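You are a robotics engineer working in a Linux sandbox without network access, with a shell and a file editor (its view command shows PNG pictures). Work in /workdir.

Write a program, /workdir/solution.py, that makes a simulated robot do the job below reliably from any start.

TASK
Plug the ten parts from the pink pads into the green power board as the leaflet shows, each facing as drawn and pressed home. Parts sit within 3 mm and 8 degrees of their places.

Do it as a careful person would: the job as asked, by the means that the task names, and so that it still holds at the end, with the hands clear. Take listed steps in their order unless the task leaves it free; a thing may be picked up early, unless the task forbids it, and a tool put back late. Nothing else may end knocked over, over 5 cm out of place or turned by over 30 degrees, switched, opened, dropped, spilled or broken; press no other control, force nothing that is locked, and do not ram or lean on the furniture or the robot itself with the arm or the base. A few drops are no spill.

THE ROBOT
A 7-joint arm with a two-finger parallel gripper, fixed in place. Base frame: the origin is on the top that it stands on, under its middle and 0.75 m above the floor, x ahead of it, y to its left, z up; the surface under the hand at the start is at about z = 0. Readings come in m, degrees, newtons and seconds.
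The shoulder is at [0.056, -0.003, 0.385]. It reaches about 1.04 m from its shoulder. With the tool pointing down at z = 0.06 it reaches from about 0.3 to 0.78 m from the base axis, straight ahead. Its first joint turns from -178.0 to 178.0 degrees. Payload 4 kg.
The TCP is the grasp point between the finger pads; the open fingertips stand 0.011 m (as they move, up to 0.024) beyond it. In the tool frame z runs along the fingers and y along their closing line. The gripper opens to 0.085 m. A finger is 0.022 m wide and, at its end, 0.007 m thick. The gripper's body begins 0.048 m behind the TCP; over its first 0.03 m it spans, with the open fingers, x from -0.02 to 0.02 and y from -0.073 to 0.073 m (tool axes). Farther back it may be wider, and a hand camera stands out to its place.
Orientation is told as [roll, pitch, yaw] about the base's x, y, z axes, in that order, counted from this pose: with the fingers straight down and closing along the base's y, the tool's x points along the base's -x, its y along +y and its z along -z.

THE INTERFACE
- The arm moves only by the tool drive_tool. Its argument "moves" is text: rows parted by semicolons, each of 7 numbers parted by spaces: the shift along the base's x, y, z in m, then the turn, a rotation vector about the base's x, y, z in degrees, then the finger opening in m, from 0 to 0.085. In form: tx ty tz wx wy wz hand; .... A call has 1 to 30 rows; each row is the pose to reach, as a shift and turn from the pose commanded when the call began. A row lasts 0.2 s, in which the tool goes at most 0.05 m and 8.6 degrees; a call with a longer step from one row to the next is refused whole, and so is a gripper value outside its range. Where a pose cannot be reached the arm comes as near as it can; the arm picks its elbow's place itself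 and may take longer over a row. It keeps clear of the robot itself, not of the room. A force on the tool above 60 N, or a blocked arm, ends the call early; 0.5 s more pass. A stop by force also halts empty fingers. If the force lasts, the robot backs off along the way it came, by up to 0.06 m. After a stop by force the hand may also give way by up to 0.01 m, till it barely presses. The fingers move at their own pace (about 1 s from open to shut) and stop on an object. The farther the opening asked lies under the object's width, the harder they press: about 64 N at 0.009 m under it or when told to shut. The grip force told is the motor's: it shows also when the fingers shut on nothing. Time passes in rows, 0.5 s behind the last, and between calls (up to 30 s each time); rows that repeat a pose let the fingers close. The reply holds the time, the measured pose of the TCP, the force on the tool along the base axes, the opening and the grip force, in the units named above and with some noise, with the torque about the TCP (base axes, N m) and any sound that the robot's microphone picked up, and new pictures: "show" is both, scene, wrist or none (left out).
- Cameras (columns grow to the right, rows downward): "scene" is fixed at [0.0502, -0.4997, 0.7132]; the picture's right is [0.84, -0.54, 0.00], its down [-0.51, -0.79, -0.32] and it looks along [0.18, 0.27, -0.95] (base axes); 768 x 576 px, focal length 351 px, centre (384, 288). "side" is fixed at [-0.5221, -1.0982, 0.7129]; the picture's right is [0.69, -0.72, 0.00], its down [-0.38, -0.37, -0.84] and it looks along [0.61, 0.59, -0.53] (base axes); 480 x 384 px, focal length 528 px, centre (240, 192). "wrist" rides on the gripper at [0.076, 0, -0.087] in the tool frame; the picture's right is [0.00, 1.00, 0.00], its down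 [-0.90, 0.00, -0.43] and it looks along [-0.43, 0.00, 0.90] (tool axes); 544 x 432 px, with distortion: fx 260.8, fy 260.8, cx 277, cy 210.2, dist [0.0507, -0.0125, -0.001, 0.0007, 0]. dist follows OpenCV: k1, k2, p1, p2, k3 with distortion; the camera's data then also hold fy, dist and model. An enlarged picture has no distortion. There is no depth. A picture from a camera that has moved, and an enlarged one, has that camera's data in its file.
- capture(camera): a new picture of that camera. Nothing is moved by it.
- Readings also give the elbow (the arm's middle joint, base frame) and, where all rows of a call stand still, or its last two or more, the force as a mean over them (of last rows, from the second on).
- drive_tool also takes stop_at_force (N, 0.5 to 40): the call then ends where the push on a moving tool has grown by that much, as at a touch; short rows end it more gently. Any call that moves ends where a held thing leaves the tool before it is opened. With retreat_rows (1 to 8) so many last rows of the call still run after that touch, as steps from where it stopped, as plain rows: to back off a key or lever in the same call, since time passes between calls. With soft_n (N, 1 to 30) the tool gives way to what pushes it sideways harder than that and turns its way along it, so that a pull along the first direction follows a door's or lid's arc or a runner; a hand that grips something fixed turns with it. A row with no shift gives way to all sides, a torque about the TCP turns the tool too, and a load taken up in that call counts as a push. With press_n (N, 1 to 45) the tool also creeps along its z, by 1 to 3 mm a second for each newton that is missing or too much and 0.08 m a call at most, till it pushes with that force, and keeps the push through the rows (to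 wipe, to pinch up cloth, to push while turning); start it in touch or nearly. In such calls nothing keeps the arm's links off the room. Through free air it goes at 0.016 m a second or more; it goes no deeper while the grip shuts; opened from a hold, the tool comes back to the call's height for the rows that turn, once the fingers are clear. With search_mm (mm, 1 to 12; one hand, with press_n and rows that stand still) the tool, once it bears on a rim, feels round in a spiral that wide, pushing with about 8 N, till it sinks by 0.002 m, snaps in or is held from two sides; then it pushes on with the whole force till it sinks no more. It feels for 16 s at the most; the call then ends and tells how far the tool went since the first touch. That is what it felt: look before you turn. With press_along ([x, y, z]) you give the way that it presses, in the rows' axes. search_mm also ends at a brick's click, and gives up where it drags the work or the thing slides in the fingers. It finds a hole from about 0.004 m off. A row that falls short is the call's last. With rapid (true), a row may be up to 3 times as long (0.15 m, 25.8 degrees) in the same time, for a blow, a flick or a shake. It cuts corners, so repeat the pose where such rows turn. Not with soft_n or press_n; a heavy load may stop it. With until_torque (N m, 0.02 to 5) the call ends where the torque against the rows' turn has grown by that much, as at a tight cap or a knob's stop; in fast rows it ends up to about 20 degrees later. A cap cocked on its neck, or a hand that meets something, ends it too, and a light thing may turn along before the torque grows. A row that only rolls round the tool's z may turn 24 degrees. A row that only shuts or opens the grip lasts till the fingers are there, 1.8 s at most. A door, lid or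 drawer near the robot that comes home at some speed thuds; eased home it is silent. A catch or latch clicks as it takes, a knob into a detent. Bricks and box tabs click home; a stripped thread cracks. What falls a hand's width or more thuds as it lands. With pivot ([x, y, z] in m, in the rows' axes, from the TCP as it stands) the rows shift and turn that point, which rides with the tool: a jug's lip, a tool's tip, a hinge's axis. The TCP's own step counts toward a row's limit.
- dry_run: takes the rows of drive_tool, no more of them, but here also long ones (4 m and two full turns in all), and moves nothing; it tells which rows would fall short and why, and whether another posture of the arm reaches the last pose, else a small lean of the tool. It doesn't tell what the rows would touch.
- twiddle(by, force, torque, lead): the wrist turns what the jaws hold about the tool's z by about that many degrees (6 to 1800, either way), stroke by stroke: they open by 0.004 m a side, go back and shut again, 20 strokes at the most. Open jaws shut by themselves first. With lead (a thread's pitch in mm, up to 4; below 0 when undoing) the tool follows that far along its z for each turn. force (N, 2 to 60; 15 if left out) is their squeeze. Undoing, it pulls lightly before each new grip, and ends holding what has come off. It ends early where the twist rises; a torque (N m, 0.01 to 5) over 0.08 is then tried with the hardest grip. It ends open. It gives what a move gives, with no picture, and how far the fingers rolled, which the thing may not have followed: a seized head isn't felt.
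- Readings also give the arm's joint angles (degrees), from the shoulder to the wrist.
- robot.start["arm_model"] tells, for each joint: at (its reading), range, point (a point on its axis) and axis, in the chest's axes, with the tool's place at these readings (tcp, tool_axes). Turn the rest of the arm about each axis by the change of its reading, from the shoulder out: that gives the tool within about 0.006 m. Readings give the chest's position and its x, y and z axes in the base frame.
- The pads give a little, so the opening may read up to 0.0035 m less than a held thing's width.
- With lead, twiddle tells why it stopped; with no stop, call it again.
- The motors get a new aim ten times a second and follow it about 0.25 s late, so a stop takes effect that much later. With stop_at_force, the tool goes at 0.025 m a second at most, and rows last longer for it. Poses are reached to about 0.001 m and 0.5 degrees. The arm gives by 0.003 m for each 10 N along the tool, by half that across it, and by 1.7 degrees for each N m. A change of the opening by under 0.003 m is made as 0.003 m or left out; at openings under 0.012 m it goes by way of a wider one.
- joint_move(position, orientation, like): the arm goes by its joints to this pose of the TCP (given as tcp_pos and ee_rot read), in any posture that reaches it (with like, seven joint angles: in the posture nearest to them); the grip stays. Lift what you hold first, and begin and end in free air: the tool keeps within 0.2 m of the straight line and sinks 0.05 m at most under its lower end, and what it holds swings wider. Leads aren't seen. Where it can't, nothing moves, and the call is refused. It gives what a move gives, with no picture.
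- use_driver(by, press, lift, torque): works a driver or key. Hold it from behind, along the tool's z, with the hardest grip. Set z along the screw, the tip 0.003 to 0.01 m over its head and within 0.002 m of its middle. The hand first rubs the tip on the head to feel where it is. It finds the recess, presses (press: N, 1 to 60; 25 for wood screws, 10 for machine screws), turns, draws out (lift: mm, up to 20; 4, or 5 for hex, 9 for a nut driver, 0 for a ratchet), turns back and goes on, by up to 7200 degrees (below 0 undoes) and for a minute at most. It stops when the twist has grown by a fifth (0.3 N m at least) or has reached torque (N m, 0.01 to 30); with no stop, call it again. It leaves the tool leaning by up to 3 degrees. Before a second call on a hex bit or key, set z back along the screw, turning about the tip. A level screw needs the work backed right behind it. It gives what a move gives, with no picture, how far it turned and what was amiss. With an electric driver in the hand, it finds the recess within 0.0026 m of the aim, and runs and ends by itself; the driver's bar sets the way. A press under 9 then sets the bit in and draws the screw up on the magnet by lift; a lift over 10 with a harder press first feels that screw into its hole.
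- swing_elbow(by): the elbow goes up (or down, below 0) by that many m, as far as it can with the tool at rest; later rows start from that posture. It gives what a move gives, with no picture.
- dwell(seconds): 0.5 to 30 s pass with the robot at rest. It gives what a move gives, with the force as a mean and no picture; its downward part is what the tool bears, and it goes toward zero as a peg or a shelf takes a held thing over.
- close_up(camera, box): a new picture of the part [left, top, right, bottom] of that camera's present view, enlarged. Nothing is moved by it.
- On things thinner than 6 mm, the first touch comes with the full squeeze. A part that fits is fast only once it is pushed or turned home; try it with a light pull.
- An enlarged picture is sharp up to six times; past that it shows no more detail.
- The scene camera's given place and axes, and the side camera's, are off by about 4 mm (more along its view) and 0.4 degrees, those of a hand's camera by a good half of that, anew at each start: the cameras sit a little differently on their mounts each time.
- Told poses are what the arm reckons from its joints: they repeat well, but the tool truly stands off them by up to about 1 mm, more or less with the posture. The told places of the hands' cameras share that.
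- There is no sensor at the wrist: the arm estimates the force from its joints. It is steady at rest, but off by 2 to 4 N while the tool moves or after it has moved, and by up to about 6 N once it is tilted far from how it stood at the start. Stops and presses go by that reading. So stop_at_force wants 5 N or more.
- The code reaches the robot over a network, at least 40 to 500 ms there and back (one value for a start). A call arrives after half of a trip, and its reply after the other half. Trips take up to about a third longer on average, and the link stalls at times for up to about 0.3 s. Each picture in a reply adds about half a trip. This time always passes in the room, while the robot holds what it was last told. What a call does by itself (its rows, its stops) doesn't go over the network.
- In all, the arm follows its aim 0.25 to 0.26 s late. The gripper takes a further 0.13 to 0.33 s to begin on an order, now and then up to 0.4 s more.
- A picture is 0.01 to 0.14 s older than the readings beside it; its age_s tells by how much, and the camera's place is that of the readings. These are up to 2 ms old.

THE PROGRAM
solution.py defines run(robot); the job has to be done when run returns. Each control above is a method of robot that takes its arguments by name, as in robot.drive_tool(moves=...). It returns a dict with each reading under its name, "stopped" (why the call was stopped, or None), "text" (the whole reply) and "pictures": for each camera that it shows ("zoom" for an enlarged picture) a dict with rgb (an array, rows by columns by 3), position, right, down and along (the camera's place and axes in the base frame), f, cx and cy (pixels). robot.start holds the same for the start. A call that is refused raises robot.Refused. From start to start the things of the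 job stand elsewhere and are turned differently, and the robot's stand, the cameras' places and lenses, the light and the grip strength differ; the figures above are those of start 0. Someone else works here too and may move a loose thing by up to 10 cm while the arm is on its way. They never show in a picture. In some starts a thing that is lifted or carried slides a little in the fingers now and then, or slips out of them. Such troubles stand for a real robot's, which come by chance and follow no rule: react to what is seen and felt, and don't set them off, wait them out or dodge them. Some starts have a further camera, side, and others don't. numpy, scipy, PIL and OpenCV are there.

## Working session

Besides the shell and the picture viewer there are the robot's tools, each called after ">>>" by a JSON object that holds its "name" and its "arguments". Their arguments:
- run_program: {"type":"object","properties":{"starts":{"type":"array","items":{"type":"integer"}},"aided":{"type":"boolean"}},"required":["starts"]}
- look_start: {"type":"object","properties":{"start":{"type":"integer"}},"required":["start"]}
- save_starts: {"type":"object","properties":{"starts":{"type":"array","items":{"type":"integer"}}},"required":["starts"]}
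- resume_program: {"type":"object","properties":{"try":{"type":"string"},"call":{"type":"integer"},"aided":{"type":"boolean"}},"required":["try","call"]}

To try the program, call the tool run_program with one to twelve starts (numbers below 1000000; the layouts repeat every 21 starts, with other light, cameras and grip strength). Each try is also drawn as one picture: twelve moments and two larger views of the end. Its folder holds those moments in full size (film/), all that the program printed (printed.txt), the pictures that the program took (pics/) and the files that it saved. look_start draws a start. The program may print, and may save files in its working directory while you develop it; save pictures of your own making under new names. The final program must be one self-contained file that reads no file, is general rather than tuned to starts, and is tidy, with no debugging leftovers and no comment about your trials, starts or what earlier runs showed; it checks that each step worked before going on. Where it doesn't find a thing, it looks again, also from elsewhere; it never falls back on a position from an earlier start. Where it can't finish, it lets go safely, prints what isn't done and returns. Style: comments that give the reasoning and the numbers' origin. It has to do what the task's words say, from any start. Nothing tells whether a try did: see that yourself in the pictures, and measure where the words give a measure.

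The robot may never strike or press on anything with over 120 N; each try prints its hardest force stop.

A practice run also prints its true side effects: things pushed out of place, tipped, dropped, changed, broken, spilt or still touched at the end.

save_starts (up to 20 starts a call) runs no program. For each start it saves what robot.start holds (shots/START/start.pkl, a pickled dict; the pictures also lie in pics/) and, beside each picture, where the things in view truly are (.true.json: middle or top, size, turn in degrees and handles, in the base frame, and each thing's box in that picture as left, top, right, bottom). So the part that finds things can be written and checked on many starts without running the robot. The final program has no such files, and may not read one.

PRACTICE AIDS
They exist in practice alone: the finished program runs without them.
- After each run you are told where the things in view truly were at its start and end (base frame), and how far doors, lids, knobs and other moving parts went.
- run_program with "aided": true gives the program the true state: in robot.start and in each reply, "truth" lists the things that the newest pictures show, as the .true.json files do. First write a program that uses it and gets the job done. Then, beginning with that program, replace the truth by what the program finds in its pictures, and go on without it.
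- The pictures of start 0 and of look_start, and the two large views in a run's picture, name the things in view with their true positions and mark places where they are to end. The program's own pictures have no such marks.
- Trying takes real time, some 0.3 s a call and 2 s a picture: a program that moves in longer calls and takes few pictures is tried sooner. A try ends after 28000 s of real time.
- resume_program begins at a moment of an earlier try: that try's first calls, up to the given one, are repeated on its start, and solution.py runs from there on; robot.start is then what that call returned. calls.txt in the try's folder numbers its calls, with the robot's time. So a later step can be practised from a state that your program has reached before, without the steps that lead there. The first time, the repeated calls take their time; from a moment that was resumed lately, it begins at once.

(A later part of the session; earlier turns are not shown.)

```bash
cd /workdir && cat src/d_models.py src/a_space.py src/a_geom.py
```

```text
# ----------------------------------------------------------------------------
# The things of the job. All sizes are measured from enlarged pictures.
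# ----------------------------------------------------------------------------

PITCH = 2.54  # of the pin headers
PCB_TOP, PAD_TOP, SEAT_TOP = 22.0, 6.0, 17.0  # above the bench


def pin_row(count, y):
    return [box(span(0, count * PITCH), span(y, 2.5), (0, 2.5), "black", 0.1)] + [
        box(span((i - (count - 1) / 2) * PITCH, 0.64), span(y, 0.64), (-6, 0), "gold") for i in range(count)]


class Kind:
    """A kind of part, in the axes that it has on the board and from the face that meets its socket.

    holds are the blocks that the fingers may close on, each with its axis and a cost. Gripping along
    the length is best: the part cannot tip on its pins, and the camera sees its broad side. crown
    is where a finger presses it home; tells are the colours by which it is first noticed.
    """

    def __init__(self, name, boxes, holds, crown, tells, reversible=False):
        self.name, self.shape, self.crown, self.tells = name, Shape(boxes), np.array(crown, float), tells
        self.holds = [(axis, np.array(block, float), cost) for axis, block, cost in holds]
        self.turns = [np.eye(4), pose(turn(EZ, 180))][:1 + reversible]
        self.plug_length = -self.shape.lo[:, 2].min()
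        self.radius = np.linalg.norm(self.shape.size) / 2
        volumes = (self.shape.hi - self.shape.lo).prod(1)
        self.body = volumes @ (self.shape.hi + self.shape.lo) / 2 / volumes.sum()  # about its centre of mass
        # For clearances, all the pins count as one block.
        lo, hi = self.shape.lo[self.shape.solid], self.shape.hi[self.shape.solid]
        pins = hi[:, 2] <= 0
        self.solids = solids(*np.dstack([lo[~pins], hi[~pins]]), np.c_[lo[pins].min(0), hi[pins].max(0)])


CONTROLLER = Kind("controller", pin_row(15, 7.62) + pin_row(15, -7.62) + [
    box((-22, 22), (-9, 9), (2.5, 4.1), "navy", 0.2),
    box((-23.6, -15.5), (-4.55, 4.55), (4.1, 8.0), "yellow", 0.6),
    box((-13.5, -10.5), (-2, 2), (4.1, 6.1), "white", 0.1),
    box((-8.5, -3.5), (-2.5, 2.5), (4.1, 5.1), "black", 0.1),
    box((-0.5, 16.5), (-6, 6), (4.1, 7.0), "metal", 0.2)],
    holds=[(0, ((-23.7, 22), (-4, 4), (2.5, 4.1)), 0), (0, ((-22, 22), (-9, 9), (2.5, 4.1)), 2),
           (1, ((-21, 21), (-9, 9), (0, 4.1)), 3)],
    crown=(1, 0, 7), tells=("navy", "yellow"))

DISPLAY = Kind("display", pin_row(7, 11.5) + pin_row(4, -11.5) + [
    box((-17, 17), (-14, 14), (2.5, 4.1), "white", 0.2),
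    box((-15.5, 15.5), (-12, 8), (4.1, 8.0), "black", 0.3),
    box((-9, 9), (9.3, 12.75), (4.1, 5.25), "yellow", 0.2)],
    holds=[(0, ((-17, 17), (-14, 14), (2.5, 4.1)), 0), (1, ((-17, 17), (-14, 14), (2.5, 4.1)), 0.5)],
    crown=(0, 0, 8), tells=("black", "white", "yellow"))

DRIVER = Kind("driver", pin_row(8, 6.35) + pin_row(8, -6.35) + [
    box((-10.2, 10.2), (-7.8, 7.8), (2.5, 4.1), "purple", 0.2),
    box((-9.9, -5.4), (-4.5, 4.5), (4.1, 7.6), "yellow", 0.4)] + [
    box((-3.5, 7.5), span(2.57 * i, 1.05), (4.1, 14.9), "metal") for i in range(-2, 3)],
    holds=[(1, ((-3.5, 7.5), (-5.7, 5.7), (4.1, 14.9)), 0), (0, ((-3.5, 7.5), (-5.7, 5.7), (4.1, 14.9)), 0.3),
           (0, ((-10.2, 10.2), (-7.8, 7.8), (0, 4.1)), 0.3), (1, ((-8, 8), (-7.8, 7.8), (0, 4.1)), 0.5)],
    crown=(2, 0, 14.9), tells=("purple", "yellow"))

RADIO = Kind("radio", pin_row(6, 0) + [
    box((-10, 10), (0, 1.6), (2.5, 32.7), "teal", 0.2),
    box((-7.55, 7.55), (-3, 0), (6.3, 21.2), "metal", 0.2)],
    holds=[(0, ((-10, 10), (0, 1.6), (8, 28)), 0), (1, ((-7.5, 7.5), (-3, 1.6), (6.3, 21.2)), 2),
           (0, ((-7.55, 7.55), (-3, 0), (6.3, 21.2)), 3)],
    crown=(0, 0.8, 32.7), tells=("teal",))

RELAY = Kind("relay", [
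    box((-10.85, 10.85), (-7.4, 7.4), (0, 24), "black", 0.7),
    box((-10.5, -6.4), (-7.62, 7.62), (13.8, 24.1), "white", 0.1),
    box((-6.4, -5.2), (-5.5, 5.5), (24, 24), "white"),
    box((-5.2, 9.5), (-4, 4), (24, 24), "text")] + [
    box(span(-7, 0.85), span(y, 3.7), (-8.1, 0), "metal") for y in (-3, 3)] + [
    box(span(x, 3.7), span(0, 0.85), (-8.1, 0), "metal") for x in (1, 6)],
    holds=[(1, ((-8, 8), (-7.5, 7.5), (3, 21)), 0), (0, ((-10.85, 10.85), (-5, 5), (3, 21)), 0),
           (2, ((-7, 7), (-2, 2), (-8, 24)), 3)],
    crown=(0, 0, 24), tells=("black", "white"))


def fuse(colour):
    return Kind(f"{colour} fuse", [
        box((-9.27, 9.27), (-1.9, 1.9), (0, 10), colour, 0.4),
        box((-9.55, 9.55), (-2.6, 2.6), (10, 12.6), colour, 0.4)] + [
        box(span(x, 5.3), span(0, 0.65), (-6.5, 0), "metal") for x in (-4.65, 4.65)],
        holds=[(0, ((-9.55, 9.55), (-2, 2), (3, 12.5)), 0), (1, ((-7, 7), (-2.6, 2.6), (3, 12.5)), 3),
               (2, ((-7, 7), (-0.4, 0.4), (-6.3, 12.5)), 3)],
        crown=(0, 0, 12.5), tells=(colour,), reversible=True)


BLUE_FUSE, RED_FUSE = fuse("blue"), fuse("red")

PLUG = Kind("terminal plug", [
    box((-10.45, 10.45), (-6.45, 6.45), (0, 15), "green", 0.6),
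    box((-9.5, 9.5), (-3, 3), (-7, 0), "green", 0.3)] + [
    box(span(x, 3.2), (-6.45, -6.45), span(6, 3.2), "black") for x in (-7.5, -2.5, 2.5, 7.5)] + [
    box((-9, 9), (-1.6, 1.6), (15, 15), "text")],
    holds=[(0, ((-10.4, 10.4), (-5, 5), (2, 14)), 0), (1, ((-8, 8), (-6.5, 6.5), (2, 14)), 0),
           (2, ((-7, 7), (-3, 3), (-7, 15)), 1)],
    crown=(0, 0, 15), tells=("green",))


class Socket:
    """A place on the board, in the board's axes: x to the reader's right, y away, z up from the PCB."""

    def __init__(self, label, kind, x, y, outline, boxes):
        self.label, self.kind = label, kind
        self.home = shift((x, y, max(hi[2] for _, hi, _, _ in boxes)))
        (w, h), line = np.subtract(outline, (0.2, 0.35)), 0.7
        boxes = boxes + [box(span(0, w + line), span(0, h + line), (0, 0), "white"),
                         box(span(0, w - line), span(0, h - line), (0, 0), "board")]
        self.boxes = [(lo + (x, y, 0), hi + (x, y, 0), *rest) for lo, hi, *rest in boxes]


def headers(*rows):
    return [box(span(0, count * PITCH + 0.9), span(y, 3.25), (0, 8.5), "black", 0.1) for count, y in rows]


RELAY_BASE = [box(span(0, 22.2), span(0, 15.1), (0, 9), "grey", 0.5),
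              box(span(-7, 1.5), span(0, 11), (9, 9), "black"), box(span(3.5, 10), span(0, 1.5), (9, 9), "black")]
FUSE_HOLDER = [box(span(0, 20), span(0, 6.2), (0, 9), "black", 0.3)] + [
    box(span(x, 6.9), span(0, 1.85), (9, 9), "yellow") for x in (-4.6, 4.6)]
WELL = [b for s in (1, -1) for b in (box(span(0, 19.5), span(4.05 * s, 1.6), (0, 9), "green", 0.1),
                                     box(span(10.55 * s, 1.6), span(0, 9.7), (0, 9), "green", 0.1))]

# In the leaflet's order. The parts' axes are chosen so that each faces as drawn when they match the
# board's: yellow and white ends to the left, the display's yellow strip away from the reader, the
# radio's shield and the plug's wire holes towards the reader.
SOCKETS = [Socket("MCU", CONTROLLER, -62, 30, (48, 23), headers((15, 7.62), (15, -7.62))),
           Socket("DISPLAY", DISPLAY, -62, -28, (38, 32), headers((7, 11.5), (4, -11.5))),
           Socket("DRIVE A", DRIVER, -8, 32, (26, 21), headers((8, 6.35), (8, -6.35))),
           Socket("DRIVE B", DRIVER, -8, -28, (26, 21), headers((8, 6.35), (8, -6.35))),
           Socket("RADIO", RADIO, 34, 44, (24, 10), headers((6, 0))),
           Socket("RELAY 1", RELAY, 34, 2, (26, 19), RELAY_BASE),
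           Socket("RELAY 2", RELAY, 34, -40, (26, 19), RELAY_BASE),
           Socket("15 A", BLUE_FUSE, 78, 4, (26, 12), FUSE_HOLDER),
           Socket("10 A", RED_FUSE, 78, 42, (26, 12), FUSE_HOLDER),
           Socket("POWER", PLUG, 78, -40, (26, 15), WELL)]

BOARD = Shape([box(span(0, 200), span(0, 124), (-1.6, 0), "board"),
               box(span(0, 215.6), span(0, 137.6), (-PCB_TOP, -14.4), "black", 0.3)]
              + [b for socket in SOCKETS for b in socket.boxes], pitch=2.0)


class Pad:
    """A pink pad. Each seat is a block that holds one part upright: its kind, place and turn."""

    SEAT_SIZES = {CONTROLLER: (41, 18.5), DISPLAY: (24, 27.1), DRIVER: (22, 16.9), RADIO: (18.2, 4.2),
                  RELAY: (22, 15), BLUE_FUSE: (20, 5.8), RED_FUSE: (20, 5.8), PLUG: (24, 10.9)}

    def __init__(self, *seats):
        self.seats = [(kind, pose(turn(EZ, yaw), (x, y, SEAT_TOP))) for kind, x, y, yaw in seats]
        boxes = [box(span(0, 150), span(0, 160), (0, PAD_TOP), "pink", 0.3)]
        for kind, T in self.seats:
            w, h = np.abs(T[:2, :2]) @ self.SEAT_SIZES[kind]
            boxes.append(box(span(T[0, 3], w), span(T[1, 3], h), (PAD_TOP, SEAT_TOP), "pink", 0.2))
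        self.shape = Shape(boxes, pitch=1.5)


PADS = [Pad((CONTROLLER, -32.4, 52.1, 0), (DISPLAY, 42.1, 48.1, 90), (DRIVER, -42, -2, 90),
            (DRIVER, 42.2, -8, 0), (RADIO, 0, -56.5, 0)),
        Pad((RELAY, -42.2, 50.3, 0), (RELAY, 42.2, 50.3, 90), (BLUE_FUSE, -42.1, -3.9, 90),
            (RED_FUSE, 42.1, -3.9, 0), (PLUG, 0, -55.1, 0))]
# ----------------------------------------------------------------------------
# Solids: turned boxes, as arrays of (three axes, middle, half sizes), for clearances
# ----------------------------------------------------------------------------

def solids(*spans):
    spans = np.sort(np.array(spans, float).reshape(-1, 3, 2), axis=2)
    return np.concatenate([np.tile(np.eye(3), (len(spans), 1, 1)), spans.mean(2)[:, None],
                           np.ptp(spans, axis=2)[:, None] / 2], axis=1)


def placed(T, boxes):
    boxes = boxes.copy()
    boxes[:, :4] = boxes[:, :4] @ T[:3, :3].T
    boxes[:, 3] += T[:3, 3]
    return boxes


def clearance(A, B, shifts=np.zeros((1, 3)), enough=12.0):
    """Least gap between the solids A, moved by each shift, and the solids B; below 0 they overlap.

    The gap is the widest along the 15 axes that can part two boxes, and is told up to `enough`.
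    """
    middle = shifts.mean(0)
    apart = A[:, None, 3] + middle - B[None, :, 3]
    outside = np.maximum(np.abs(np.einsum("abk,bik->abi", apart, B[:, :3])) - B[:, 4], 0)
    radius = np.linalg.norm(A[:, 4], axis=1) + np.linalg.norm(shifts - middle, axis=1).max()
    i, j = np.nonzero(np.linalg.norm(outside, axis=2) < radius[:, None] + enough)
    a, b = A[i], B[j]
    crossed = unit(np.cross(a[:, :3, None], b[:, None, :3]).reshape(-1, 9, 3))
    axes = np.concatenate([a[:, :3], b[:, :3], crossed], axis=1)
    depth = sum((np.abs(axes @ c[:, :3].transpose(0, 2, 1)) * c[:, None, 4]).sum(2) for c in (a, b))
    depth[np.linalg.norm(axes, axis=2) < 0.5] = np.inf
    gaps = np.abs(axes @ (a[:, 3] - b[:, 3])[..., None] + axes @ shifts.T) - depth[..., None]
    return gaps.max(1).min(0, initial=enough)


def fingertip(gap):
    """How far the tips stand beyond the TCP: each finger swings on a link 57.5 mm long."""
    return np.sqrt(57.5 ** 2 - (gap / 2 - 5.5) ** 2) - 33.3


def finger_spans(gap):
    tip, y = fingertip(gap), gap / 2
    return [spans for s in (1, -1) for spans in (
        ((-11, 11), (s * y, s * (y + 7.4)), (tip - 38, tip)),
        ((-8, 8), (s * (y + 7), s * (y + 14)), (tip - 44, tip - 6)),
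        ((-15, 15), (s * (y + 1), s * (y + 34)), (tip - 56, tip - 43)))]


def hand(gap):
    """Fingers, links, body, cable box, camera, vision module and wrist, in the tool frame.

    The sizes are read off square-on pictures; all but the fingers have about 4 mm to spare.
    """
    tip, y = fingertip(gap), gap / 2
    return solids(*finger_spans(gap),
                  ((-23, 23), span(0, 2 * min(y + 49, 78)), (tip - 72, tip - 55)),
                  ((-24, 24), span(0, 132 + 0.3 * gap), (-104, tip - 70)),
                  ((-43, 43), (-46, 46), (-150, -99)),
                  ((-58, -28), (-24, 24), (-135, -81)),
                  ((60, 101), (-19, 19), (-130, -80)),
                  ((0, 88), (-54, 54), (-185, -128)),
                  ((-49, 49), (-49, 49), (-358, -150)))


import contextlib
import functools
import itertools

import cv2
import numpy as np
from scipy.ndimage import gaussian_filter
from scipy.optimize import least_squares
from scipy.spatial import ConvexHull
from scipy.spatial.transform import Rotation

# ----------------------------------------------------------------------------
# Poses: 4 x 4 matrices, in mm
# ----------------------------------------------------------------------------

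EX, EY, EZ = np.eye(3)


def pose(R=np.eye(3), p=(0, 0, 0)):
    T = np.eye(4)
    T[:3, :3], T[:3, 3] = R, p
    return T


def shift(p):
    return pose(p=p)


def unit(v):
    return v / np.maximum(np.linalg.norm(v, axis=-1, keepdims=True), 1e-9)


def turn(axis, degrees):
    return Rotation.from_rotvec(unit(np.asarray(axis, float)) * np.radians(degrees)).as_matrix()


def rotvec(R):
    return Rotation.from_matrix(R).as_rotvec()


def angle(R):
    return np.degrees(np.arccos(np.clip((np.trace(R[:3, :3]) - 1) / 2, -1, 1)))


def inv(T):
    return pose(T[:3, :3].T, -T[:3, :3].T @ T[:3, 3])


def carry(T, points):
    return np.asarray(points, float) @ T[:3, :3].T + T[:3, 3]


def nudged(T, step):
    """T shifted by step[:3] and turned about its own origin by step[3:] (radians, outer axes)."""
    return pose(Rotation.from_rotvec(step[3:]).as_matrix() @ T[:3, :3], T[:3, 3] + step[:3])


def difference(T, T0):
    """The step that nudges T0 to T."""
    return np.r_[T[:3, 3] - T0[:3, 3], rotvec(T[:3, :3] @ T0[:3, :3].T)]


def heading(v):
    return np.degrees(np.arctan2(v[1], v[0]))


def slant(v):
    """Degrees between a direction and straight up."""
    return np.degrees(np.arccos(np.clip(unit(v)[2], -1, 1)))


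def levelled(T, z):
    return pose(turn(EZ, heading(T[:3, 0])), (*T[:2, 3], z))


def squared_up(R):
    return Rotation.from_matrix(R).as_matrix()
```

```bash
cd /workdir && cat src/b_shape.py src/f_sight.py src/g_plane.py
```

```text
# ----------------------------------------------------------------------------
# Shapes made of coloured boxes, and fitting their edges to pictures
# ----------------------------------------------------------------------------

def box(x, y, z, colour, radius=0.0):
    """A box from its three spans; a span of no length makes it a print on a face."""
    return np.array([x[0], y[0], z[0]], float), np.array([x[1], y[1], z[1]], float), colour, radius


def span(middle, length):
    return middle - length / 2, middle + length / 2


def entry(lo, hi, origin, rays):
    """For each ray and box, how many ray lengths from the origin it enters (inf: never)."""
    scale = (1 / np.where(np.abs(rays) < 1e-9, 1e-9, rays)).astype(np.float32)
    near, far = np.float32(0), np.float32(np.inf)
    for k in range(3):
        a = np.float32(lo[:, k] - origin[k]) * scale[..., k, None]
        b = np.float32(hi[:, k] - origin[k]) * scale[..., k, None]
        near, far = np.maximum(near, np.minimum(a, b)), np.minimum(far, np.maximum(a, b))
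    return np.where(near <= far, near, np.inf)


class Shape:
    def __init__(self, boxes, pitch=1.0):
        self.boxes = boxes
        self.lo, self.hi = (np.array([b[i] for b in boxes]) for i in (0, 1))
        self.solid = (self.hi - self.lo).min(1) > 0
        self.size = self.hi.max(0) - self.lo.min(0)
        self.middle = (self.hi.max(0) + self.lo.min(0)) / 2
        self.solids = solids(*np.dstack([self.lo, self.hi])[self.solid])
        self.corners = np.array([c for lo, hi in zip(self.lo[self.solid], self.hi[self.solid])
                                 for c in itertools.product(*zip(lo, hi))])
        rows = []
        for index, (lo, hi, colour, radius) in enumerate(boxes):
            for k, i, j in ((0, 1, 2), (1, 2, 0), (2, 0, 1)):
                count = int((hi[k] - lo[k]) / pitch + 0.27) * (colour != "text")  # lettering has no outline
                sides = [(-1, 1) if hi[a] > lo[a] else (0,) for a in (i, j)]
                for si, sj in itertools.product(*sides):
                    n1, n2 = np.eye(3)[i] * si, np.eye(3)[j] * sj
                    core = (lo + hi) / 2 + (n1 + n2) * ((hi - lo) / 2 - radius)
                    for t in (np.arange(count) + 0.5) / max(count, 1) - 0.5:
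                        rows.append(np.r_[core + np.eye(3)[k] * t * (hi[k] - lo[k] - 2 * radius),
                                          np.eye(3)[k], n1, n2, radius, index])
        rows = np.array(rows)
        self.core, self.way, self.n1, self.n2 = (rows[:, a:a + 3] for a in (0, 3, 6, 9))
        self.radius, self.owner = rows[:, 12:13], rows[:, 13].astype(int)
        # Prints are known to be lighter (+1) or darker (-1) than what surrounds them.
        light = np.array([1 if b[2] in ("white", "yellow") else -1 for b in boxes])
        self.tone = (light * ~self.solid)[self.owner]

    def hides(self, eye, points, owner=None):
        """Which points lie behind one of the boxes (other than their own) for that eye."""
        rays = points - eye
        first = entry(self.lo[self.solid] + 0.03, self.hi[self.solid] - 0.03, eye, rays)
        if owner is not None:
            first[owner[:, None] == np.flatnonzero(self.solid)] = np.inf
        return first.min(1) < 1 - 0.05 / np.linalg.norm(rays, axis=1)

    def hit(self, eye, rays):
        """The first box along each ray, and how far it is (inf: none). Prints lie on top of their face."""
        far = entry(self.lo, self.hi, eye, rays)
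        return (far * (1 - 1e-4 * ~self.solid)).argmin(-1), far.min(-1)

    def aspects(self):
        """For 400 directions of view: 90 points spread over what shows, their boxes, and the area."""
        z = np.linspace(-0.9975, 0.9975, 400)
        spiral = np.arange(400) * np.pi * (3 - np.sqrt(5))
        ways = np.c_[np.sqrt(1 - z * z) * np.cos(spiral), np.sqrt(1 - z * z) * np.sin(spiral), z]
        scatter = (np.arange(500)[:, None] * [0.7548777, 0.5698403]) % 1  # fills a square evenly
        points, boxes, areas = [], [], []
        for way in ways:
            across = unit(np.cross(way, EZ))
            plane = np.array([across, np.cross(way, across)])
            flat = (self.corners - self.middle) @ plane.T
            eye = self.middle + 1000 * way
            rays = self.middle + (flat.min(0) + scatter * np.ptp(flat, axis=0)) @ plane - eye
            first, far = self.hit(eye, rays)
            shown = np.flatnonzero(np.isfinite(far))
            some = np.resize(shown, 90)
            points.append(eye + rays[some] * far[some, None] - self.middle)
            boxes.append(first[some])
            areas.append(np.ptp(flat, axis=0).prod() * len(shown) / len(rays))
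        return np.float32(ways), np.float32(points), np.array(boxes), np.array(areas)

    def edges(self, eye):
        """Points on all edges as they appear from the eye, and which of them show."""
        sight = eye - self.core
        f1, f2 = (sight * self.n1).sum(1) > 0, (sight * self.n2).sum(1) > 0
        # A rounded edge appears at its crest between two seen faces, else where the sight grazes it.
        crest = unit(self.n1 + self.n2)
        graze = unit(np.cross(self.way, sight))
        graze *= np.sign((graze * crest).sum(1, keepdims=True))
        points = self.core + self.radius * np.where((f1 & f2)[:, None], crest, graze)
        shown = f1 | f2 | ~self.solid[self.owner]
        shown[shown] = ~self.hides(eye, points[shown], self.owner[shown])
        return points, shown


class View:
    """One picture, undistorted, with its camera's pose T (right, down, along)."""

    def __init__(self, picture, T=None):
        self.rgb, self.f = np.ascontiguousarray(picture["rgb"], np.uint8), picture["f"]
        self.centre = np.array([picture["cx"], picture["cy"]]) - 0.5
        if picture.get("dist") is not None:
            K = np.array([[self.f, 0, self.centre[0]], [0, self.f, self.centre[1]], [0, 0, 1]])
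            self.rgb = cv2.undistort(self.rgb, K, np.array(picture["dist"], float))
        axes = np.array([picture[k] for k in ("right", "down", "along")], float).T
        self.T = pose(squared_up(axes), 1000 * np.array(picture["position"], float)) if T is None else T
        self.size = np.array(self.rgb.shape[1::-1])
        # Colour gradients as a tensor, relative to the brightness so that shaded edges count too.
        soft = cv2.GaussianBlur(self.rgb.astype(np.float32), (0, 0), 1.0)
        level = cv2.GaussianBlur(soft.mean(2), (0, 0), 2.0)[..., None] + 40
        gx, gy = (cv2.Sobel(soft, cv2.CV_32F, a, 1 - a, scale=1 / 8) / level for a in (1, 0))
        self.tensor = np.dstack([(gx * gx).sum(2), (gx * gy).sum(2), (gy * gy).sum(2)])
        self.slope = np.dstack([gx.sum(2), gy.sum(2)])

    def project(self, points):
        c = carry(inv(self.T), points)
        return self.f * c[..., :2] / np.maximum(c[..., 2:], 1) + self.centre

    def rays(self, pixels):
        flat = (np.asarray(pixels, float) - self.centre) / self.f
        return np.concatenate([flat, np.ones_like(flat[..., :1])], -1) @ self.T[:3, :3].T

    def on_level(self, pixels, z):
        rays = self.rays(pixels)
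        return self.T[:3, 3] + rays * (z - self.T[2, 3]) / np.minimum(rays[..., 2:], -1e-3)

    def inside(self, pixels, border=0):
        return ((pixels >= border) & (pixels <= self.size - 1 - border)).all(-1)


def sample(image, pixels):
    return cv2.remap(image, np.float32(pixels), None, cv2.INTER_LINEAR)


class Matches:
    """For each visible edge point of a shape, the picture's four best edges along its normal."""

    def __init__(self, shape, T, view, reach, others=()):
        eye = view.T[:3, 3]
        points, shown = shape.edges(carry(inv(T), eye))
        world = carry(T, points)
        shown &= view.inside(view.project(world), 4)
        for other, where in others:
            back = inv(where)
            shown[shown] = ~other.hides(carry(back, eye), carry(back, world[shown]))
        self.view, self.index = view, np.flatnonzero(shown)
        self.points, world = points[shown], world[shown]
        self.pixels = view.project(world)
        self.grain = np.maximum(carry(inv(view.T), world)[:, 2], 1) / view.f  # mm per pixel
        along = view.project(world + shape.way[shown] @ T[:3, :3].T) - self.pixels
        # Foreshortened edges crowd their points; weigh them by their length in the picture.
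        self.length = np.minimum(np.linalg.norm(along, axis=1) * self.grain, 1)
        along = unit(along)
        self.normal = along[:, ::-1] * [1, -1]
        self.offset = self.strength = np.zeros((0, 4))
        if not len(world):
            return
        most = int(np.clip(reach / np.median(self.grain), 4, 40))
        steps = np.arange(-most - 1, most + 2)
        line = self.pixels[:, None] + steps[:, None] * self.normal[:, None]
        J = sum(sample(view.tensor, line + s * along[:, None]) for s in (-2, 0, 2)) / 3
        nx, ny = self.normal[:, :1], self.normal[:, 1:]
        across = J[..., 0] * nx * nx + 2 * J[..., 1] * nx * ny + J[..., 2] * ny * ny
        # Edges that run more than about 25 degrees off the expected way cancel out here.
        value = np.sqrt(np.maximum(across - 4 * (J[..., 0] + J[..., 2] - across), 0))
        outward = view.project(world + 0.1 * (shape.n1 + shape.n2)[shown] @ T[:3, :3].T) - self.pixels
        rise = self.normal * (-shape.tone[shown] * (outward * self.normal).sum(1))[:, None]
        value *= (sample(view.slope, line) * rise[:, None]).sum(2) >= 0
        a, b, c = value[:, :-2], value[:, 1:-1], value[:, 2:]
        peak = np.where((b > a) & (b >= c), b, 0)
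        place = steps[1:-1] + np.clip((c - a) / (2 * np.maximum(2 * b - a - c, 1e-9)), -0.5, 0.5)
        strength = peak ** 2 / (peak ** 2 + 0.025 ** 2)  # camera grain stays under 0.01
        best = np.argsort(-strength * (1 - 0.5 * np.abs(place) / most), axis=1)[:, :4]
        self.offset = np.take_along_axis(place, best, 1)
        self.strength = np.take_along_axis(strength, best, 1)

    def gaps(self, T, blur):
        """Gap (mm) from each point to its likely edge, its weight, and how well an edge is met."""
        moved = ((self.view.project(carry(T, self.points)) - self.pixels) * self.normal).sum(1)
        gap = (self.offset - moved[:, None]) * self.grain[:, None]
        blur = np.maximum(blur, 0.8 * self.grain)[:, None]
        near = self.strength * np.exp(-0.5 * (gap / blur) ** 2)
        total = near.sum(1)
        return ((near * gap).sum(1) / (total + 1e-9), self.length * total / (total + 0.25),
                near.max(1, initial=0))

    def slopes(self, T):
        """How each point moves along its normal (mm) as T is nudged."""
        arm = self.points @ T[:3, :3].T
        c = carry(inv(self.view.T), arm + T[:3, 3])
        pull = np.c_[self.normal, -(self.normal * c[:, :2]).sum(1) / c[:, 2]] @ self.view.T[:3, :3].T
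        return np.c_[pull, np.cross(arm, pull)]


def fit(shape, T, views, reaches=(2.5, 1.2, 0.6), prior=None, others=()):
    """Pull a shape's pose onto the edges in the views, searching within each reach (mm) in turn.

    prior is a pose and its 6 x 6 inverse covariance. Returns the pose and the share of the visible
    edges that were met.
    """
    # The tool stands off its told pose differently in each posture, so each of several views may slip.
    slips, give = np.zeros((len(views), 3)), 0.3 if len(views) > 1 else 0.01
    stiffness = np.diag([0.3] * 3 + [30] * 3 + [give ** -2] * slips.size)  # the first six only damp
    for reach in reaches:
        found = [Matches(shape, shift(slip) @ T, view, reach, others) for view, slip in zip(views, slips)]
        for blur in reach * np.array([0.5, 0.4, 0.3, 0.25, 0.2]):
            H, g = stiffness.copy(), np.r_[np.zeros(6), -slips.ravel() / give ** 2]
            for m, slip, own in zip(found, slips, np.eye(len(views))):
                gap, weight, _ = m.gaps(shift(slip) @ T, blur)
                J = m.slopes(T)
                J = np.c_[J, np.kron(own, J[:, :3])]
                # Neighbouring points err alike, so each counts as if it were good to 0.3 mm only.
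                H += J.T * weight @ J / 0.3 ** 2
                g += J.T @ (weight * gap) / 0.3 ** 2
            if prior is not None:
                H[:6, :6] += prior[1]
                g[:6] += prior[1] @ difference(prior[0], T)
            step = np.linalg.solve(H, g)
            T, slips = nudged(T, step[:6]), slips + step[6:].reshape(-1, 3)
    met = sum((m.gaps(shift(slip) @ T, 0.2)[2] * m.length).sum() for m, slip in zip(found, slips))
    return T, met / (sum(m.length.sum() for m in found) + 5)


# ----------------------------------------------------------------------------
# Finding a part's pose from its colours
# ----------------------------------------------------------------------------

# Colours in a picture that is balanced so that the pads come out as PINK.
PINK, WOOD = (170, 120, 132), (150, 100, 45)
PAINTS = dict(black=(40, 41, 42), white=(220, 224, 223), yellow=(224, 204, 40), navy=(53, 100, 179),
              purple=(89, 52, 127), teal=(30, 94, 100), blue=(59, 131, 228), red=(201, 53, 48),
              green=(110, 209, 97), gold=(208, 170, 57), metal=(180, 186, 184))
BLACK, *SHINY = (list(PAINTS).index(name) for name in ("black", "gold", "metal"))
SURE = 2.0  # the most that one pixel may say for or against a colour (a log of odds)
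BINS = (48, 48, 16)


def colour_bins(rgb):
    """Bin by the logs of red / green, blue / green and brightness: shade shifts only the last."""
    r, g, b = np.moveaxis(np.log(np.minimum(rgb, 300) + 12), -1, 0)  # the 12 calms the grain of dark pixels
    index = [(r - g + 1.2) / 3, (b - g + 1.6) / 3, (np.maximum(np.maximum(r, g), b) - 2.6) / 3.2]
    return np.ravel_multi_index([(v * n).astype(int) for v, n in zip(index, BINS)], BINS, mode="clip")


def density(rgb, blur):
    counts = np.bincount(colour_bins(rgb).ravel(), minlength=np.prod(BINS)).reshape(BINS)
    return gaussian_filter(counts / max(counts.sum(), 1), blur, mode="nearest").ravel()


@functools.cache
def paint_densities():
    """How each paint may look: lit directly or by what the pads and the wood throw back, with gloss or glare."""
    def linear(colour):
        return (np.array(colour) / 255) ** 2.2

    where, direct, strength, glaring, sheen = np.random.default_rng(0).random((5, 30000, 1))
    bounce = 0.5 * np.where(where < 0.7, linear(PINK), linear(WOOD))
    light = (bounce + direct ** 0.7 * (1 - bounce)) * 0.45 * 3.7 ** strength
    gloss = np.where(glaring < 0.12, 0.5 * sheen ** 2, light * (0.007 + 0.032 * sheen))
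    return np.array([density(255 * (linear(paint) * light + gloss) ** (1 / 2.2), (1, 1, 0.6)) for paint in PAINTS.values()])


@functools.cache
def paint_numbers(shape):
    """Each box's place in PAINTS, or one past the end for colours that tell nothing."""
    return np.array([list(PAINTS).index(b[2]) if b[2] in PAINTS else len(PAINTS) for b in shape.boxes])


class Evidence:
    """What each pixel of a view says for each paint, against the colours that surround the target.

    Pixels within `radius` of the target do not count as surroundings. Those that show one of the
    other shapes say nothing, unless it is a pad or the bare board, which no part resembles.
    """

    def __init__(self, view, balance, target, radius=0, others=()):
        self.view, self.eye = view, view.T[:3, 3]
        depth = carry(inv(view.T), target)[2]
        self.scale = max(round(0.4 * view.f / depth), 1)  # pixels of about 0.4 mm are fine enough
        self.grain = self.scale * depth / view.f
        w, h = view.size // self.scale
        rgb = cv2.resize(view.rgb[:h * self.scale, :w * self.scale], (w, h), interpolation=cv2.INTER_AREA) * balance
        self.pixels = (np.dstack(np.meshgrid(np.arange(w), np.arange(h))) + 0.5) * self.scale - 0.5
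        self.depth, self.taken, self.says = np.full((h, w), np.inf), np.zeros((h, w), bool), np.zeros((h, w))
        for shape, T in others:
            self.leave_out(shape, T)
        far = np.linalg.norm(self.pixels - view.project(target), axis=2) * depth / view.f > radius
        around = rgb[far & ~self.taken][::3]
        usual = density(np.concatenate([around * shade for shade in (1, 1, 0.7, 0.5, 0.35)]), (0.8, 0.8, 0.8))
        odds = (paint_densities() + 1e-5) / (usual + 0.03 * paint_densities().sum(0) + 4e-5)
        odds[SHINY] = 0.5 + 0.5 * odds[SHINY]  # these often mirror their surroundings
        # So do glossy black faces, dimly: no dark pixel (under about 80) speaks against black.
        dark = np.arange(len(usual)) % BINS[2] <= 9
        odds[BLACK, dark] = np.maximum(odds[BLACK, dark], 1)
        table = np.c_[np.clip(np.log(odds), -SURE, SURE).T / SURE, np.zeros(len(usual))]
        self.says = np.float32(table)[colour_bins(rgb)]
        self.says[self.taken] = self.says[[0, -1]] = self.says[:, [0, -1]] = 0

    def leave_out(self, shape, T):
        cells, boxes, far = self.covered(shape, T)
        self.depth[cells] = far
        self.taken[cells] = np.array([b[2] not in ("pink", "board") for b in shape.boxes])[boxes]
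        self.says[self.taken] = 0

    def covered(self, shape, T):
        """The cells in which a shape shows in front of the others, which of its boxes shows there, and how far."""
        corners = self.view.project(carry(T, shape.corners)) / self.scale
        (left, top), (right, bottom) = np.clip([corners.min(0), corners.max(0) + 2], 0, 1e4).astype(int)
        back, window = inv(T), np.s_[top:bottom, left:right]
        first, far = shape.hit(carry(back, self.eye), self.view.rays(self.pixels[window]) @ back[:3, :3].T)
        rows, columns = np.nonzero(far < self.depth[window])
        return (rows + top, columns + left), first[rows, columns], far[rows, columns]

    def rate(self, shape, T):
        """How much of a shape's picture (mm2) has the right colours, less how much has wrong ones; and its area."""
        cells, boxes, _ = self.covered(shape, T)
        paints = paint_numbers(shape)[boxes]
        counts = np.where(np.isin(paints, SHINY), 0.3, paints < len(PAINTS)) * ~self.taken[cells]
        return np.array([self.says[(*cells, paints)].sum(), counts.sum()]) * self.grain ** 2

    def rate_many(self, shape, R, middles):
        """The first figure of rate, roughly, for many turns and places of the shape's middle."""
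        ways, points, boxes, areas = shape.aspects
        aspect = (np.float32(np.einsum("nij,ni->nj", R, self.eye - middles)) @ ways.T).argmax(1)
        back = inv(self.view.T)
        c = points[aspect] @ np.float32(back[:3, :3] @ R).transpose(0, 2, 1) + np.float32(carry(back, middles))[:, None]
        h, w, n = self.says.shape
        column, row = (np.clip((c[..., k] / c[..., 2] * self.view.f + self.view.centre[k] + 0.5) / self.scale,
                               0, most - 1).astype(int) for k, most in enumerate((w, h)))
        said = self.says.ravel()[(row * w + column) * n + paint_numbers(shape)[boxes][aspect]]
        return said.mean(1) * areas[aspect]

    def heat(self, kind, grid):
        """How much more of each of a kind's telling colours shows at each point of a level grid than around it."""
        cells = (self.view.project(grid) + 0.5) / self.scale - 0.5
        blur = 0.5 * kind.radius / (grid[0, 1, 0] - grid[0, 0, 0])
        shares = []
        for name in kind.tells:
            shown = sample(np.maximum(self.says[..., list(PAINTS).index(name)], 0) ** 2, cells)
            shares.append(cv2.GaussianBlur(shown, (0, 0), blur) - 1.5 * cv2.GaussianBlur(shown, (0, 0), 3 * blur))
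        return np.prod(np.maximum(shares, 0), axis=0) ** (1 / len(shares))


def guesses(kind, evidence, T, spread, most=8):
    """Distinct likely poses near T, by hill climbing from many random ones.

    spread holds, as rows, the shifts (mm) and turns (radians) by which the pose may be off; turns
    of a radian or more mean that the part may lie any way up.
    """
    shape, chance = kind.shape, np.random.default_rng(0)
    tumbled = np.abs(spread[:, 3:]).max() >= 1

    def rated(R, p):
        return R, p, sum(e.rate_many(shape, R, p) for e in evidence)

    def shaken(R, p, mm, degrees):
        sizes = np.maximum(np.linalg.norm(spread[:, :3], axis=1) / mm, np.linalg.norm(spread[:, 3:], axis=1) / np.radians(degrees))
        steps = chance.normal(size=(len(p), len(spread))) @ (spread / np.maximum(sizes, 1)[:, None])
        return rated(Rotation.from_rotvec(steps[:, 3:]).as_matrix() @ R, p + steps[:, :3])

    def climbed(R, p, score, rounds, mm, degrees):
        for _ in range(rounds):
            new = shaken(R, p, mm, degrees)
            better = new[2] > score
            R[better], p[better], score[better] = (values[better] for values in new)
        return R, p, score

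    def best(R, p, score, count, degrees):
        order = np.argsort(-score)[:600]
        likeness = np.max([R[order].reshape(-1, 9) @ (R[order] @ S[:3, :3]).reshape(-1, 9).T for S in kind.turns], axis=0)
        order = order[~np.triu(likeness > 1 + 2 * np.cos(np.radians(degrees)) + 1e-6, 1).any(0)][:count]
        return R[order], p[order], score[order]

    R, p, score = shaken(T[:3, :3], np.tile(carry(T, shape.middle), (3000, 1)), 100, 360)
    if tumbled:
        # Once the place is roughly known, spend the guesses on the turn.
        p = np.median(p[np.argsort(-score)[:40]], axis=0) + chance.normal(0, 2, (8000, 3))
        found = climbed(*best(*rated(Rotation.random(len(p), chance).as_matrix(), p), 500, 0), 12, 1.2, 8)
        found = best(*climbed(*best(*found, 120, 15), 20, 0.7, 5), 30, 25)
        # A boxy part looks much the same after quarter turns about its body, so try those of the best too.
        R, p, _ = best(*found, 6, 25)
        turned = R[:, None] @ Rotation.create_group("O").as_matrix()
        p = p[:, None] + (R[:, None] - turned) @ (kind.body - shape.middle)
        found = map(np.concatenate, zip(found, rated(turned.reshape(-1, 3, 3), p.reshape(-1, 3))))
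    else:
        found = best(R, p, score, 100, 0)
    apart = 20 if tumbled else 5
    R, p, score = best(*climbed(*best(*climbed(*found, 25, 0.7, 5), 24, apart), 50, 0.3, 2.5), most, apart)
    return [pose(r, c - r @ shape.middle) for r, c, s in zip(R, p, score) if s >= score[0] - 0.3 * abs(score[0])]


class Sighting:
    """A pose fitted to the edges, with how well the colours match (-1 to 1) and the share of edges met."""

    def __init__(self, kind, evidence, T, others, prior=None):
        self.T, self.share = fit(kind.shape, T, [e.view for e in evidence], (2, 1.2, 0.6), prior, others)
        self.right, area = sum(e.rate(kind.shape, self.T) for e in evidence)
        self.match, self.prior = self.right / (area + 20), prior


def likeliest(kind, evidence, starts, others, shakes=0):
    """The best of the fits from these (pose, prior) pairs; shaking it gets it out of near misses."""
    def merit(s):
        return 0.6 * s.right / most + s.share

    found = [Sighting(kind, evidence, T, others, prior) for T, prior in starts]
    most, chance = max(max(abs(s.right) for s in found), 1), np.random.default_rng(0)
    best = max(found, key=merit)
    for count in range(shakes):
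        if count > 3 and best.share > 0.72:
            break
        size = (1 + count % 2) * np.array([0.4, 0.4, 0.4, 0.08, 0.08, 0.08])
        T = nudged(best.T @ shift(kind.body), chance.normal(0, size)) @ shift(-kind.body)
        best = max(best, Sighting(kind, evidence, T, others, best.prior), key=merit)
    return best


def anyhow(mm):
    return np.diag([mm, mm, mm, 3, 3, 3.0])


def trust(mm, degrees):
    """The inverse covariance of a pose that is good to so much along, and about, each axis."""
    return np.diag(1 / np.r_[np.broadcast_to(mm, 3), np.radians(np.broadcast_to(degrees, 3))] ** 2)


# ----------------------------------------------------------------------------
# Finding the big things roughly, by their hue in pictures laid flat onto the bench
# ----------------------------------------------------------------------------

def level_grid(middle, half, step, z):
    ticks = np.arange(-(half // step), half // step + 1) * float(step)
    return np.dstack([*np.meshgrid(middle[0] + ticks, middle[1] + ticks), np.full((len(ticks),) * 2, z)])


def hues(views, grid):
    """Maps from 0 to 1 of what is pink in any view, and of what is unlike wood and pads in all of them.

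    Glare and the hand whiten or hide the wood, but in another place in each view.
    """
    pink, grey = np.zeros(grid.shape[:2], np.float32), np.full(grid.shape[:2], np.nan, np.float32)
    for view in views:
        pixels = view.project(grid)
        r, g, b = np.moveaxis(np.log(sample(cv2.GaussianBlur(view.rgb, (0, 0), 0.8), pixels) + np.float32(12)), -1, 0)
        # log(r / g) and log(b / g) are about 0.32 and 0.09 on the pads, 0.39 and -0.57 on the wood.
        pink = np.maximum(pink, np.clip(np.min([r - g - 0.12, 0.7 - r + g, b - g + 0.2], axis=0) / 0.1, 0, 1))
        grey = np.fmin(grey, np.where(view.inside(pixels), np.clip((0.22 - r + g) / 0.15, 0, 1), np.nan))
    return pink, np.nan_to_num(grey, nan=0.5)


def peaks(heat, apart, count):
    """Rows and columns of the highest points of a map, some cells apart."""
    heat, found = heat.copy(), []
    for _ in range(count):
        row, column = np.unravel_index(heat.argmax(), heat.shape)
        found.append((row, column))
        cv2.circle(heat, (int(column), int(row)), int(apart), -1.0, -1)
    return found


def beyond(points, size):
    """How far points lie outside a rectangle about the origin (below 0: inside)."""
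    return (np.abs(points[..., :2]) - np.divide(size, 2)).max(-1)


def rectangles(hue, grid, size, count):
    """Likely poses of a rectangle that has the hue while its rim of 16 mm has not, with scores up to 1."""
    step = grid[0, 1, 0] - grid[0, 0, 0]
    offsets = level_grid((0, 0), np.hypot(*size) / 2 + 24, step, 0)
    yaws, scores = np.arange(0, 180, np.degrees(2 * step / max(size))), []
    for yaw in yaws:
        out = beyond(offsets @ turn(EZ, yaw), size)
        inner, band, rim = (np.float32(part / part.sum()) for part in (out < 0, np.abs(out + 12) < 12, np.abs(out - 8) < 8))
        scores.append(cv2.filter2D(hue, -1, (inner + band) / 2 - rim, borderType=cv2.BORDER_REPLICATE))
    best, way = np.max(scores, axis=0), np.argmax(scores, axis=0)
    return [(pose(turn(EZ, yaws[way[cell]]), grid[cell] * [1, 1, 0]), best[cell])
            for cell in peaks(best, 0.8 * min(size) / step, count)]
```

```bash
cd /workdir && cat dev/hook.py dev/r1.py dev/g1.py dev/p2.py dev/v.py lg.sh; ls dev runs | head -150 | tr '\n' ' '
```

```text
import pickle,time,traceback
LOG=[]; PICS=[]
def say(*a):
    LOG.append('[%d] '%CALLS[0]+' '.join(str(x) for x in a))
CALLS=[0]
def r(v,n=1): return str(np.round(v,n).tolist()).replace(' ','')
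class Spy:
    def __init__(s,robot): s._r=robot
    def __getattr__(s,k):
        v=getattr(s._r,k)
        if k in('start','Refused'): return v
        def call(**kw):
            try: out=v(**kw)
            except s._r.Refused as e:
                say('REFUSED',k,e); raise
            CALLS[0]+=1; return out
        return call
def _wrap(cls,name,after):
    f=getattr(cls,name)
    def g(self,*a,**k):
        try: out=f(self,*a,**k)
        except Mishap as e:
            say('!!',name,type(e).__name__,e); raise
        after(self,out,*a,**k); return out
    setattr(cls,name,g)
_fit=fit; LAST=[]
def fit(*a,**k):
    o=_fit(*a,**k); LAST[:]=[o]; return o
_lk=likeliest; LL=[]
def likeliest(*a,**k):
    o=_lk(*a,**k); LL[:]=[o]; return o
_plan=plan
def plan(b,p):
    g,goal,direct=o=_plan(b,p); a,c=p.T@g.G,goal@g.G
    say('PLAN %s at %s tilt%.0f %s w%.1f bite%.1f ax%d lean %.0f/%.0f cam%s tip %s'%(p.name,r(p.T[:3,3]),slant(p.T[:3,2]),'dir' if direct else 'TWO>%.0f'%slant(goal[:3,2]),g.width,g.bite,np.abs(g.G[:3,1]).argmax(),slant(-a[:3,2]),slant(-c[:3,2]),'up' if c[2,0]>0 else 'dn',r(carry(g.G,fingertip(g.width)*EZ))))
    return o
def keep(tag,items):
    v=PICS[-1]; v['tag']=tag; v['items']=items
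def _look(s,v,t,w):
    PICS.append(dict(jpg=cv2.imencode('.jpg',v.rgb,[1,95])[1],f=v.f,c=v.centre,T=v.T,tool=s.T,q=s.q,gap=s.gap,call=CALLS[0],tag='',items=[]))
_wrap(Arm,'look',_look)
def _glide(s,o,T,*a,**k):
    j=CUR[0]
    if j is not None:
        if j.held is not None: t=j.bench.off_home(j.part,s.T@j.held)[0]
        else: t=carry(inv(j.bench.board@j.part.socket.home),carry(s.T,fingertip(0)*EZ))-j.part.kind.crown
        CURVE.append(('(%.1f,%.1f)'%tuple(t[:2]) if len(CURVE)==0 or s.snapped else '')+'%.1f@%.0f'%(t[2],2.5*(s.T[2,3]-T[2,3]))+('STOP' if s.stopped else '')); return
    if k or (a and a[0]<2): say('   glide z%.1f aim%.1f'%(s.T[2,3],T[2,3]),'xy',r(s.T[:2,3]-T[:2,3]),'F',r(s.force,0),'gap%.1f'%s.gap,'SNAP'*s.snapped,(s.stopped or '')[:12])
_wrap(Arm,'glide',_glide)
_wrap(Arm,'grip',lambda s,o,w: say('   grip %.1f -> %.1f %.0fN F'%(w,s.gap,s.squeeze),r(s.force)))
_wrap(Arm,'travel',lambda *a,**k: None)
def _ins(s,o,p):
    f=LL[0]; say('inspect',p.name,o,'%.2f/%.2f'%(f.match,f.share),r(f.T[:3,3]))
    for v in PICS[-4:]:
        if not v['tag']: v['tag']='insp'; v['items']=[(p.kind.name,f.T)]
_wrap(Bench,'inspect',_ins)
_wrap(Bench,'spot',lambda s,o,v,w=None: say('spot missing',[p.name for p in s.parts if p.T is None and not p.home]))
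_wrap(Bench,'find_board',lambda s,o,*a,**k: say('board',r(s.board[:3,3]),r(heading(s.board[:3,0]))))
def _wp(s,o,**k):
    d=difference(s.held,inv(s.grasp.G)); T=s.arm.T@s.held; sh=_fit(s.part.kind.shape,T,[View(dict(rgb=cv2.imdecode(PICS[-1]['jpg'],1),f=PICS[-1]['f'],cx=PICS[-1]['c'][0]+.5,cy=PICS[-1]['c'][1]+.5,right=EX,down=EY,along=EZ,position=EX),PICS[-1]['T'])],(.6,),(T,trust(.01,.01)),s.in_view()[:1])[1]
    say('  held',r(d[:3]),r(np.degrees(d[3:])),'%.2f'%sh,'grip %.1f %.0fN'%(s.arm.gap,s.arm.squeeze)); keep('held',[(s.part.kind.name,T)]); PICS[-1]['G']=s.grasp.G
_wrap(Job,'watch_part',_wp)
PB=[None]
def _wb(s,o):
    T=s.bench.board; h=s.part.socket.home[:3,3]; say('  board',r(carry(T,h)-carry(T if PB[0] is None else PB[0],h)),'%.2f'%LAST[0][1]); PB[0]=T; keep('board',[('board',T)])
_wrap(Job,'watch_board',_wb)
_lower=Job.lower
def lower(s,*a,**k):
    o=_lower(s,*a,**k)
    return o
Job.lower=lower
CURVE=[]
_push=Job.push
def push(s,low,**k):
    CURVE[:]=[]; CUR[0]=s; o=_push(s,low,**k); CUR[0]=None
    say('  PUSH',s.part.name,' '.join(CURVE[:-1]),'SNAP' if s.arm.snapped else 'no %.0f'%o); return o
Job.push=push
CUR=[None]
_wrap(Job,'watch_board',lambda s,o: None)
_wrap(Bench,'shows_home',lambda s,o,p,v: (say('  shows_home',p.name,o,'%.2f'%LAST[0][1],r(difference(inv(s.board@p.socket.home)@LAST[0][0],np.eye(4))*[1,1,1,57,57,57])),keep('home',[(p.kind.name,LAST[0][0])])))
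_wrap(Bench,'follow_pads',lambda s,o,p: say('  pad %.2f'%LAST[0][1],r(min((LAST[0][0][:3,3]-T[:3,3] for _,T in s.pads),key=np.linalg.norm))))
_wrap(Job,'recover',lambda s,o: say('recovered'))
_wrap(Job,'comes_free',lambda s,o,*a: o or say('STUCK'))
for n in('pick','draw_out','insert','press','put_down'): _wrap(Job,n,lambda s,o,*a,n=n: say(n,'done'))
def dump(job):
    open('log.txt','w').write('\n'.join(LOG)+'\n'); b=job.bench
    pickle.dump(dict(P=PICS,row=b.row,board=b.board,pads=[(PADS.index(p),T) for p,T in b.pads],stand=b.stand,parts=[(p.T,p.home) for p in b.parts],cam=job.arm.camera,bal=b.balance),open('log.pkl','wb'))
_run=run
def run(robot):
    t=time.time(); jobs=[]; init=Job.__init__
    def keepjob(s,rb): init(s,rb); jobs.append(s)
    Job.__init__=keepjob
    try: _run(Spy(robot))
    except Exception: print(traceback.format_exc()[-600:])
    dump(jobs[0]); print([int(p.home) for p in jobs[0].bench.parts],round(time.time()-t),'s real')
exec(open('/workdir/dev/v.py').read().split("if __name__")[0])
def offline(run):
    d=glob.glob('/workdir/runs/%s*'%run)[0]; s=int(d.split('start')[1]); D=pickle.load(open(d+'/log.pkl','rb'))
    class R: pass
    rr=R(); rr.start=pickle.load(open(f'/workdir/shots/{s%21}/start.pkl','rb')); arm=Arm(rr); arm.camera=D['cam']; b=Bench(arm)
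    b.board=D['board']; b.pads=[(PADS[i],T) for i,T in D['pads']]; b.stand=D['stand']; b.row=D['row']; b.balance=D['bal']; b.clutter=placed(b.row,CLUTTER); b.calibrated=True
    for p,(T,h) in zip(b.parts,D['parts']): p.T,p.home=T,h
    return b,D
def pic(D,c): return min(D['P'],key=lambda p:abs(p['call']-c))
exec(open('/workdir/dev/g1.py').read())
_cg=choose_grasp; CG=[]
def choose_grasp(*a,**k):
    o=_cg(*a,**k); CG.append(o); return o
def tell(p,g,goal,direct):
    a,c=p.T@g.G,goal@g.G; cost=[o[0] for o in CG if o[1] is g][0]
    return 't%.0f %s c%.1f b%.1f ax%d %.0f/%.0f%s'%(slant(p.T[:3,2]),'DIR' if direct else 'two',cost,g.bite,np.abs(g.G[:3,1]).argmax(),slant(-a[:3,2]),slant(-c[:3,2]),'' if direct else ' z%.0f'%(carry(goal,p.kind.shape.corners)[:,2].min()))
def chain(b,p):
    out=[]; t=time.time()
    for k in range(4):
        CG[:]=[]
        try: g,goal,d=plan(b,p)
        except Mishap as e: out.append('NOROOM'); break
        out.append(tell(p,g,goal,d))
        if d: break
        p.T=shift((6-carry(goal,p.kind.shape.corners)[:,2].min())*EZ)@goal
        if p.kind in(CONTROLLER,DISPLAY) and abs(slant(p.T[:3,2])-90)<1:
            foot=carry(p.T,(0,-np.sign(p.T[2,1])*p.kind.shape.hi[:,1].max(),4.1)); p.T=shift(foot)@pose(turn(np.cross(EZ,p.T[:3,2]),8))@shift(-foot)@p.T
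    return ' | '.join(out)+' %.0fs'%(time.time()-t)
def initial(run):
    b,D=offline(run)
    for p in b.parts: p.home=False; p.T=None
    b.board=[v for v in D['P'] if v['tag']=='board'][0]['items'][0][1]
    V=[view_of(p) for p in D['P'] if p['call']<=33][-4:]
    return b,D,V
if __name__=='__main__':
    for run in sys.argv[1:]:
        b,D,V=initial(run); b.spot(V); print(run)
        for p in b.parts:
            if p.T is not None: print('  %-10s'%p.kind.name,chain(b,p))
            p.home=True
# v.py run call... : show pictures (with overlay) taken at these calls; call suffix r = raw
exec(open('/workdir/dev/data.py').read())
K={k.name:k.shape for k in KIND.values()}; K['board']=BOARD
def view_of(p): return View(dict(rgb=cv2.imdecode(p['jpg'],1),f=p['f'],cx=p['c'][0]+.5,cy=p['c'][1]+.5,right=EX,down=EY,along=EZ,position=EX),p['T'])
if __name__=='__main__':
    d=glob.glob('/workdir/runs/%s*'%sys.argv[1])[0]; D=pickle.load(open(d+'/log.pkl','rb')); ims=[]
    for a in sys.argv[2:]:
        c=int(a.rstrip('r')); p=min(D['P'],key=lambda p:abs(p['call']-c)); v=view_of(p); im=v.rgb.copy()
        if not a.endswith('r'):
            for n,T in p['items']: draw(v,K[n],T,img=im)
        ims.append(im)
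    mont(ims,'pics/m1.png',2 if len(ims)<5 else 3)
#!/bin/bash
# lg.sh RUN : compact log
cd /workdir; grep -v "glide\|grip .* -> \|done$\|  board \|  pad \|  held \|shows_home .* True\|spot missing \[\]" runs/$1*/log.txt | sed 's/ ([A-Z0-9 ]*)//; s/ tip .*//; s/  */ /g' | cut -c1-${2:-170}
dev: a1.py a2.py a3.py base.py calb.py calb2.py calb3.py calf.py calp.py calq.py cals.py col1.py data.py ex1.py ex10.py ex11.py ex12.py ex13.py ex14.py ex15.py ex15h.py ex16.py ex2.py ex3.py ex4.py ex5.py ex6.py ex7.py ex8.py ex9.py exh.py g1.py g2.py g3.py hook.py kin.py lib.py mont.py p1.py p2.py p3.py p4.py pads.pkl par.py parts0.py q1.py q2.py q3.py r1.py ref.pkl res.py s1.py s2.py st105.pkl sv.py t1.py t10.py t11.py t12.py t13.py t14.py t15.py t2.py t3.py t4.py t5.py t6.py t7.py t8.py t9.py v.py w1.py  runs: 002_start1 004_start7 005_start0 006_start0 007_start0 008_start0 009_start0 010_start0 011_start1 011_start3 012_start1 012_start3 013_start16 013_start17 013_start2 013_start4 013_start7 013_start8 014_start18 014_start6 014_start7 015_start0 016_start0 017_start0 018_start0 019_start0 020_start0 021_start0 022_start0 023_start2 024_start2 025_start2 026_start2 027_start2 028_start2 029_start2 030_start2 031_start2 032_start2 033_start2 034_start2 035_start2 036_start2 037_start2 038_start0 038_start1 039_start105 039_start112 039_start121 039_start123 040_start105 041_start105 
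```

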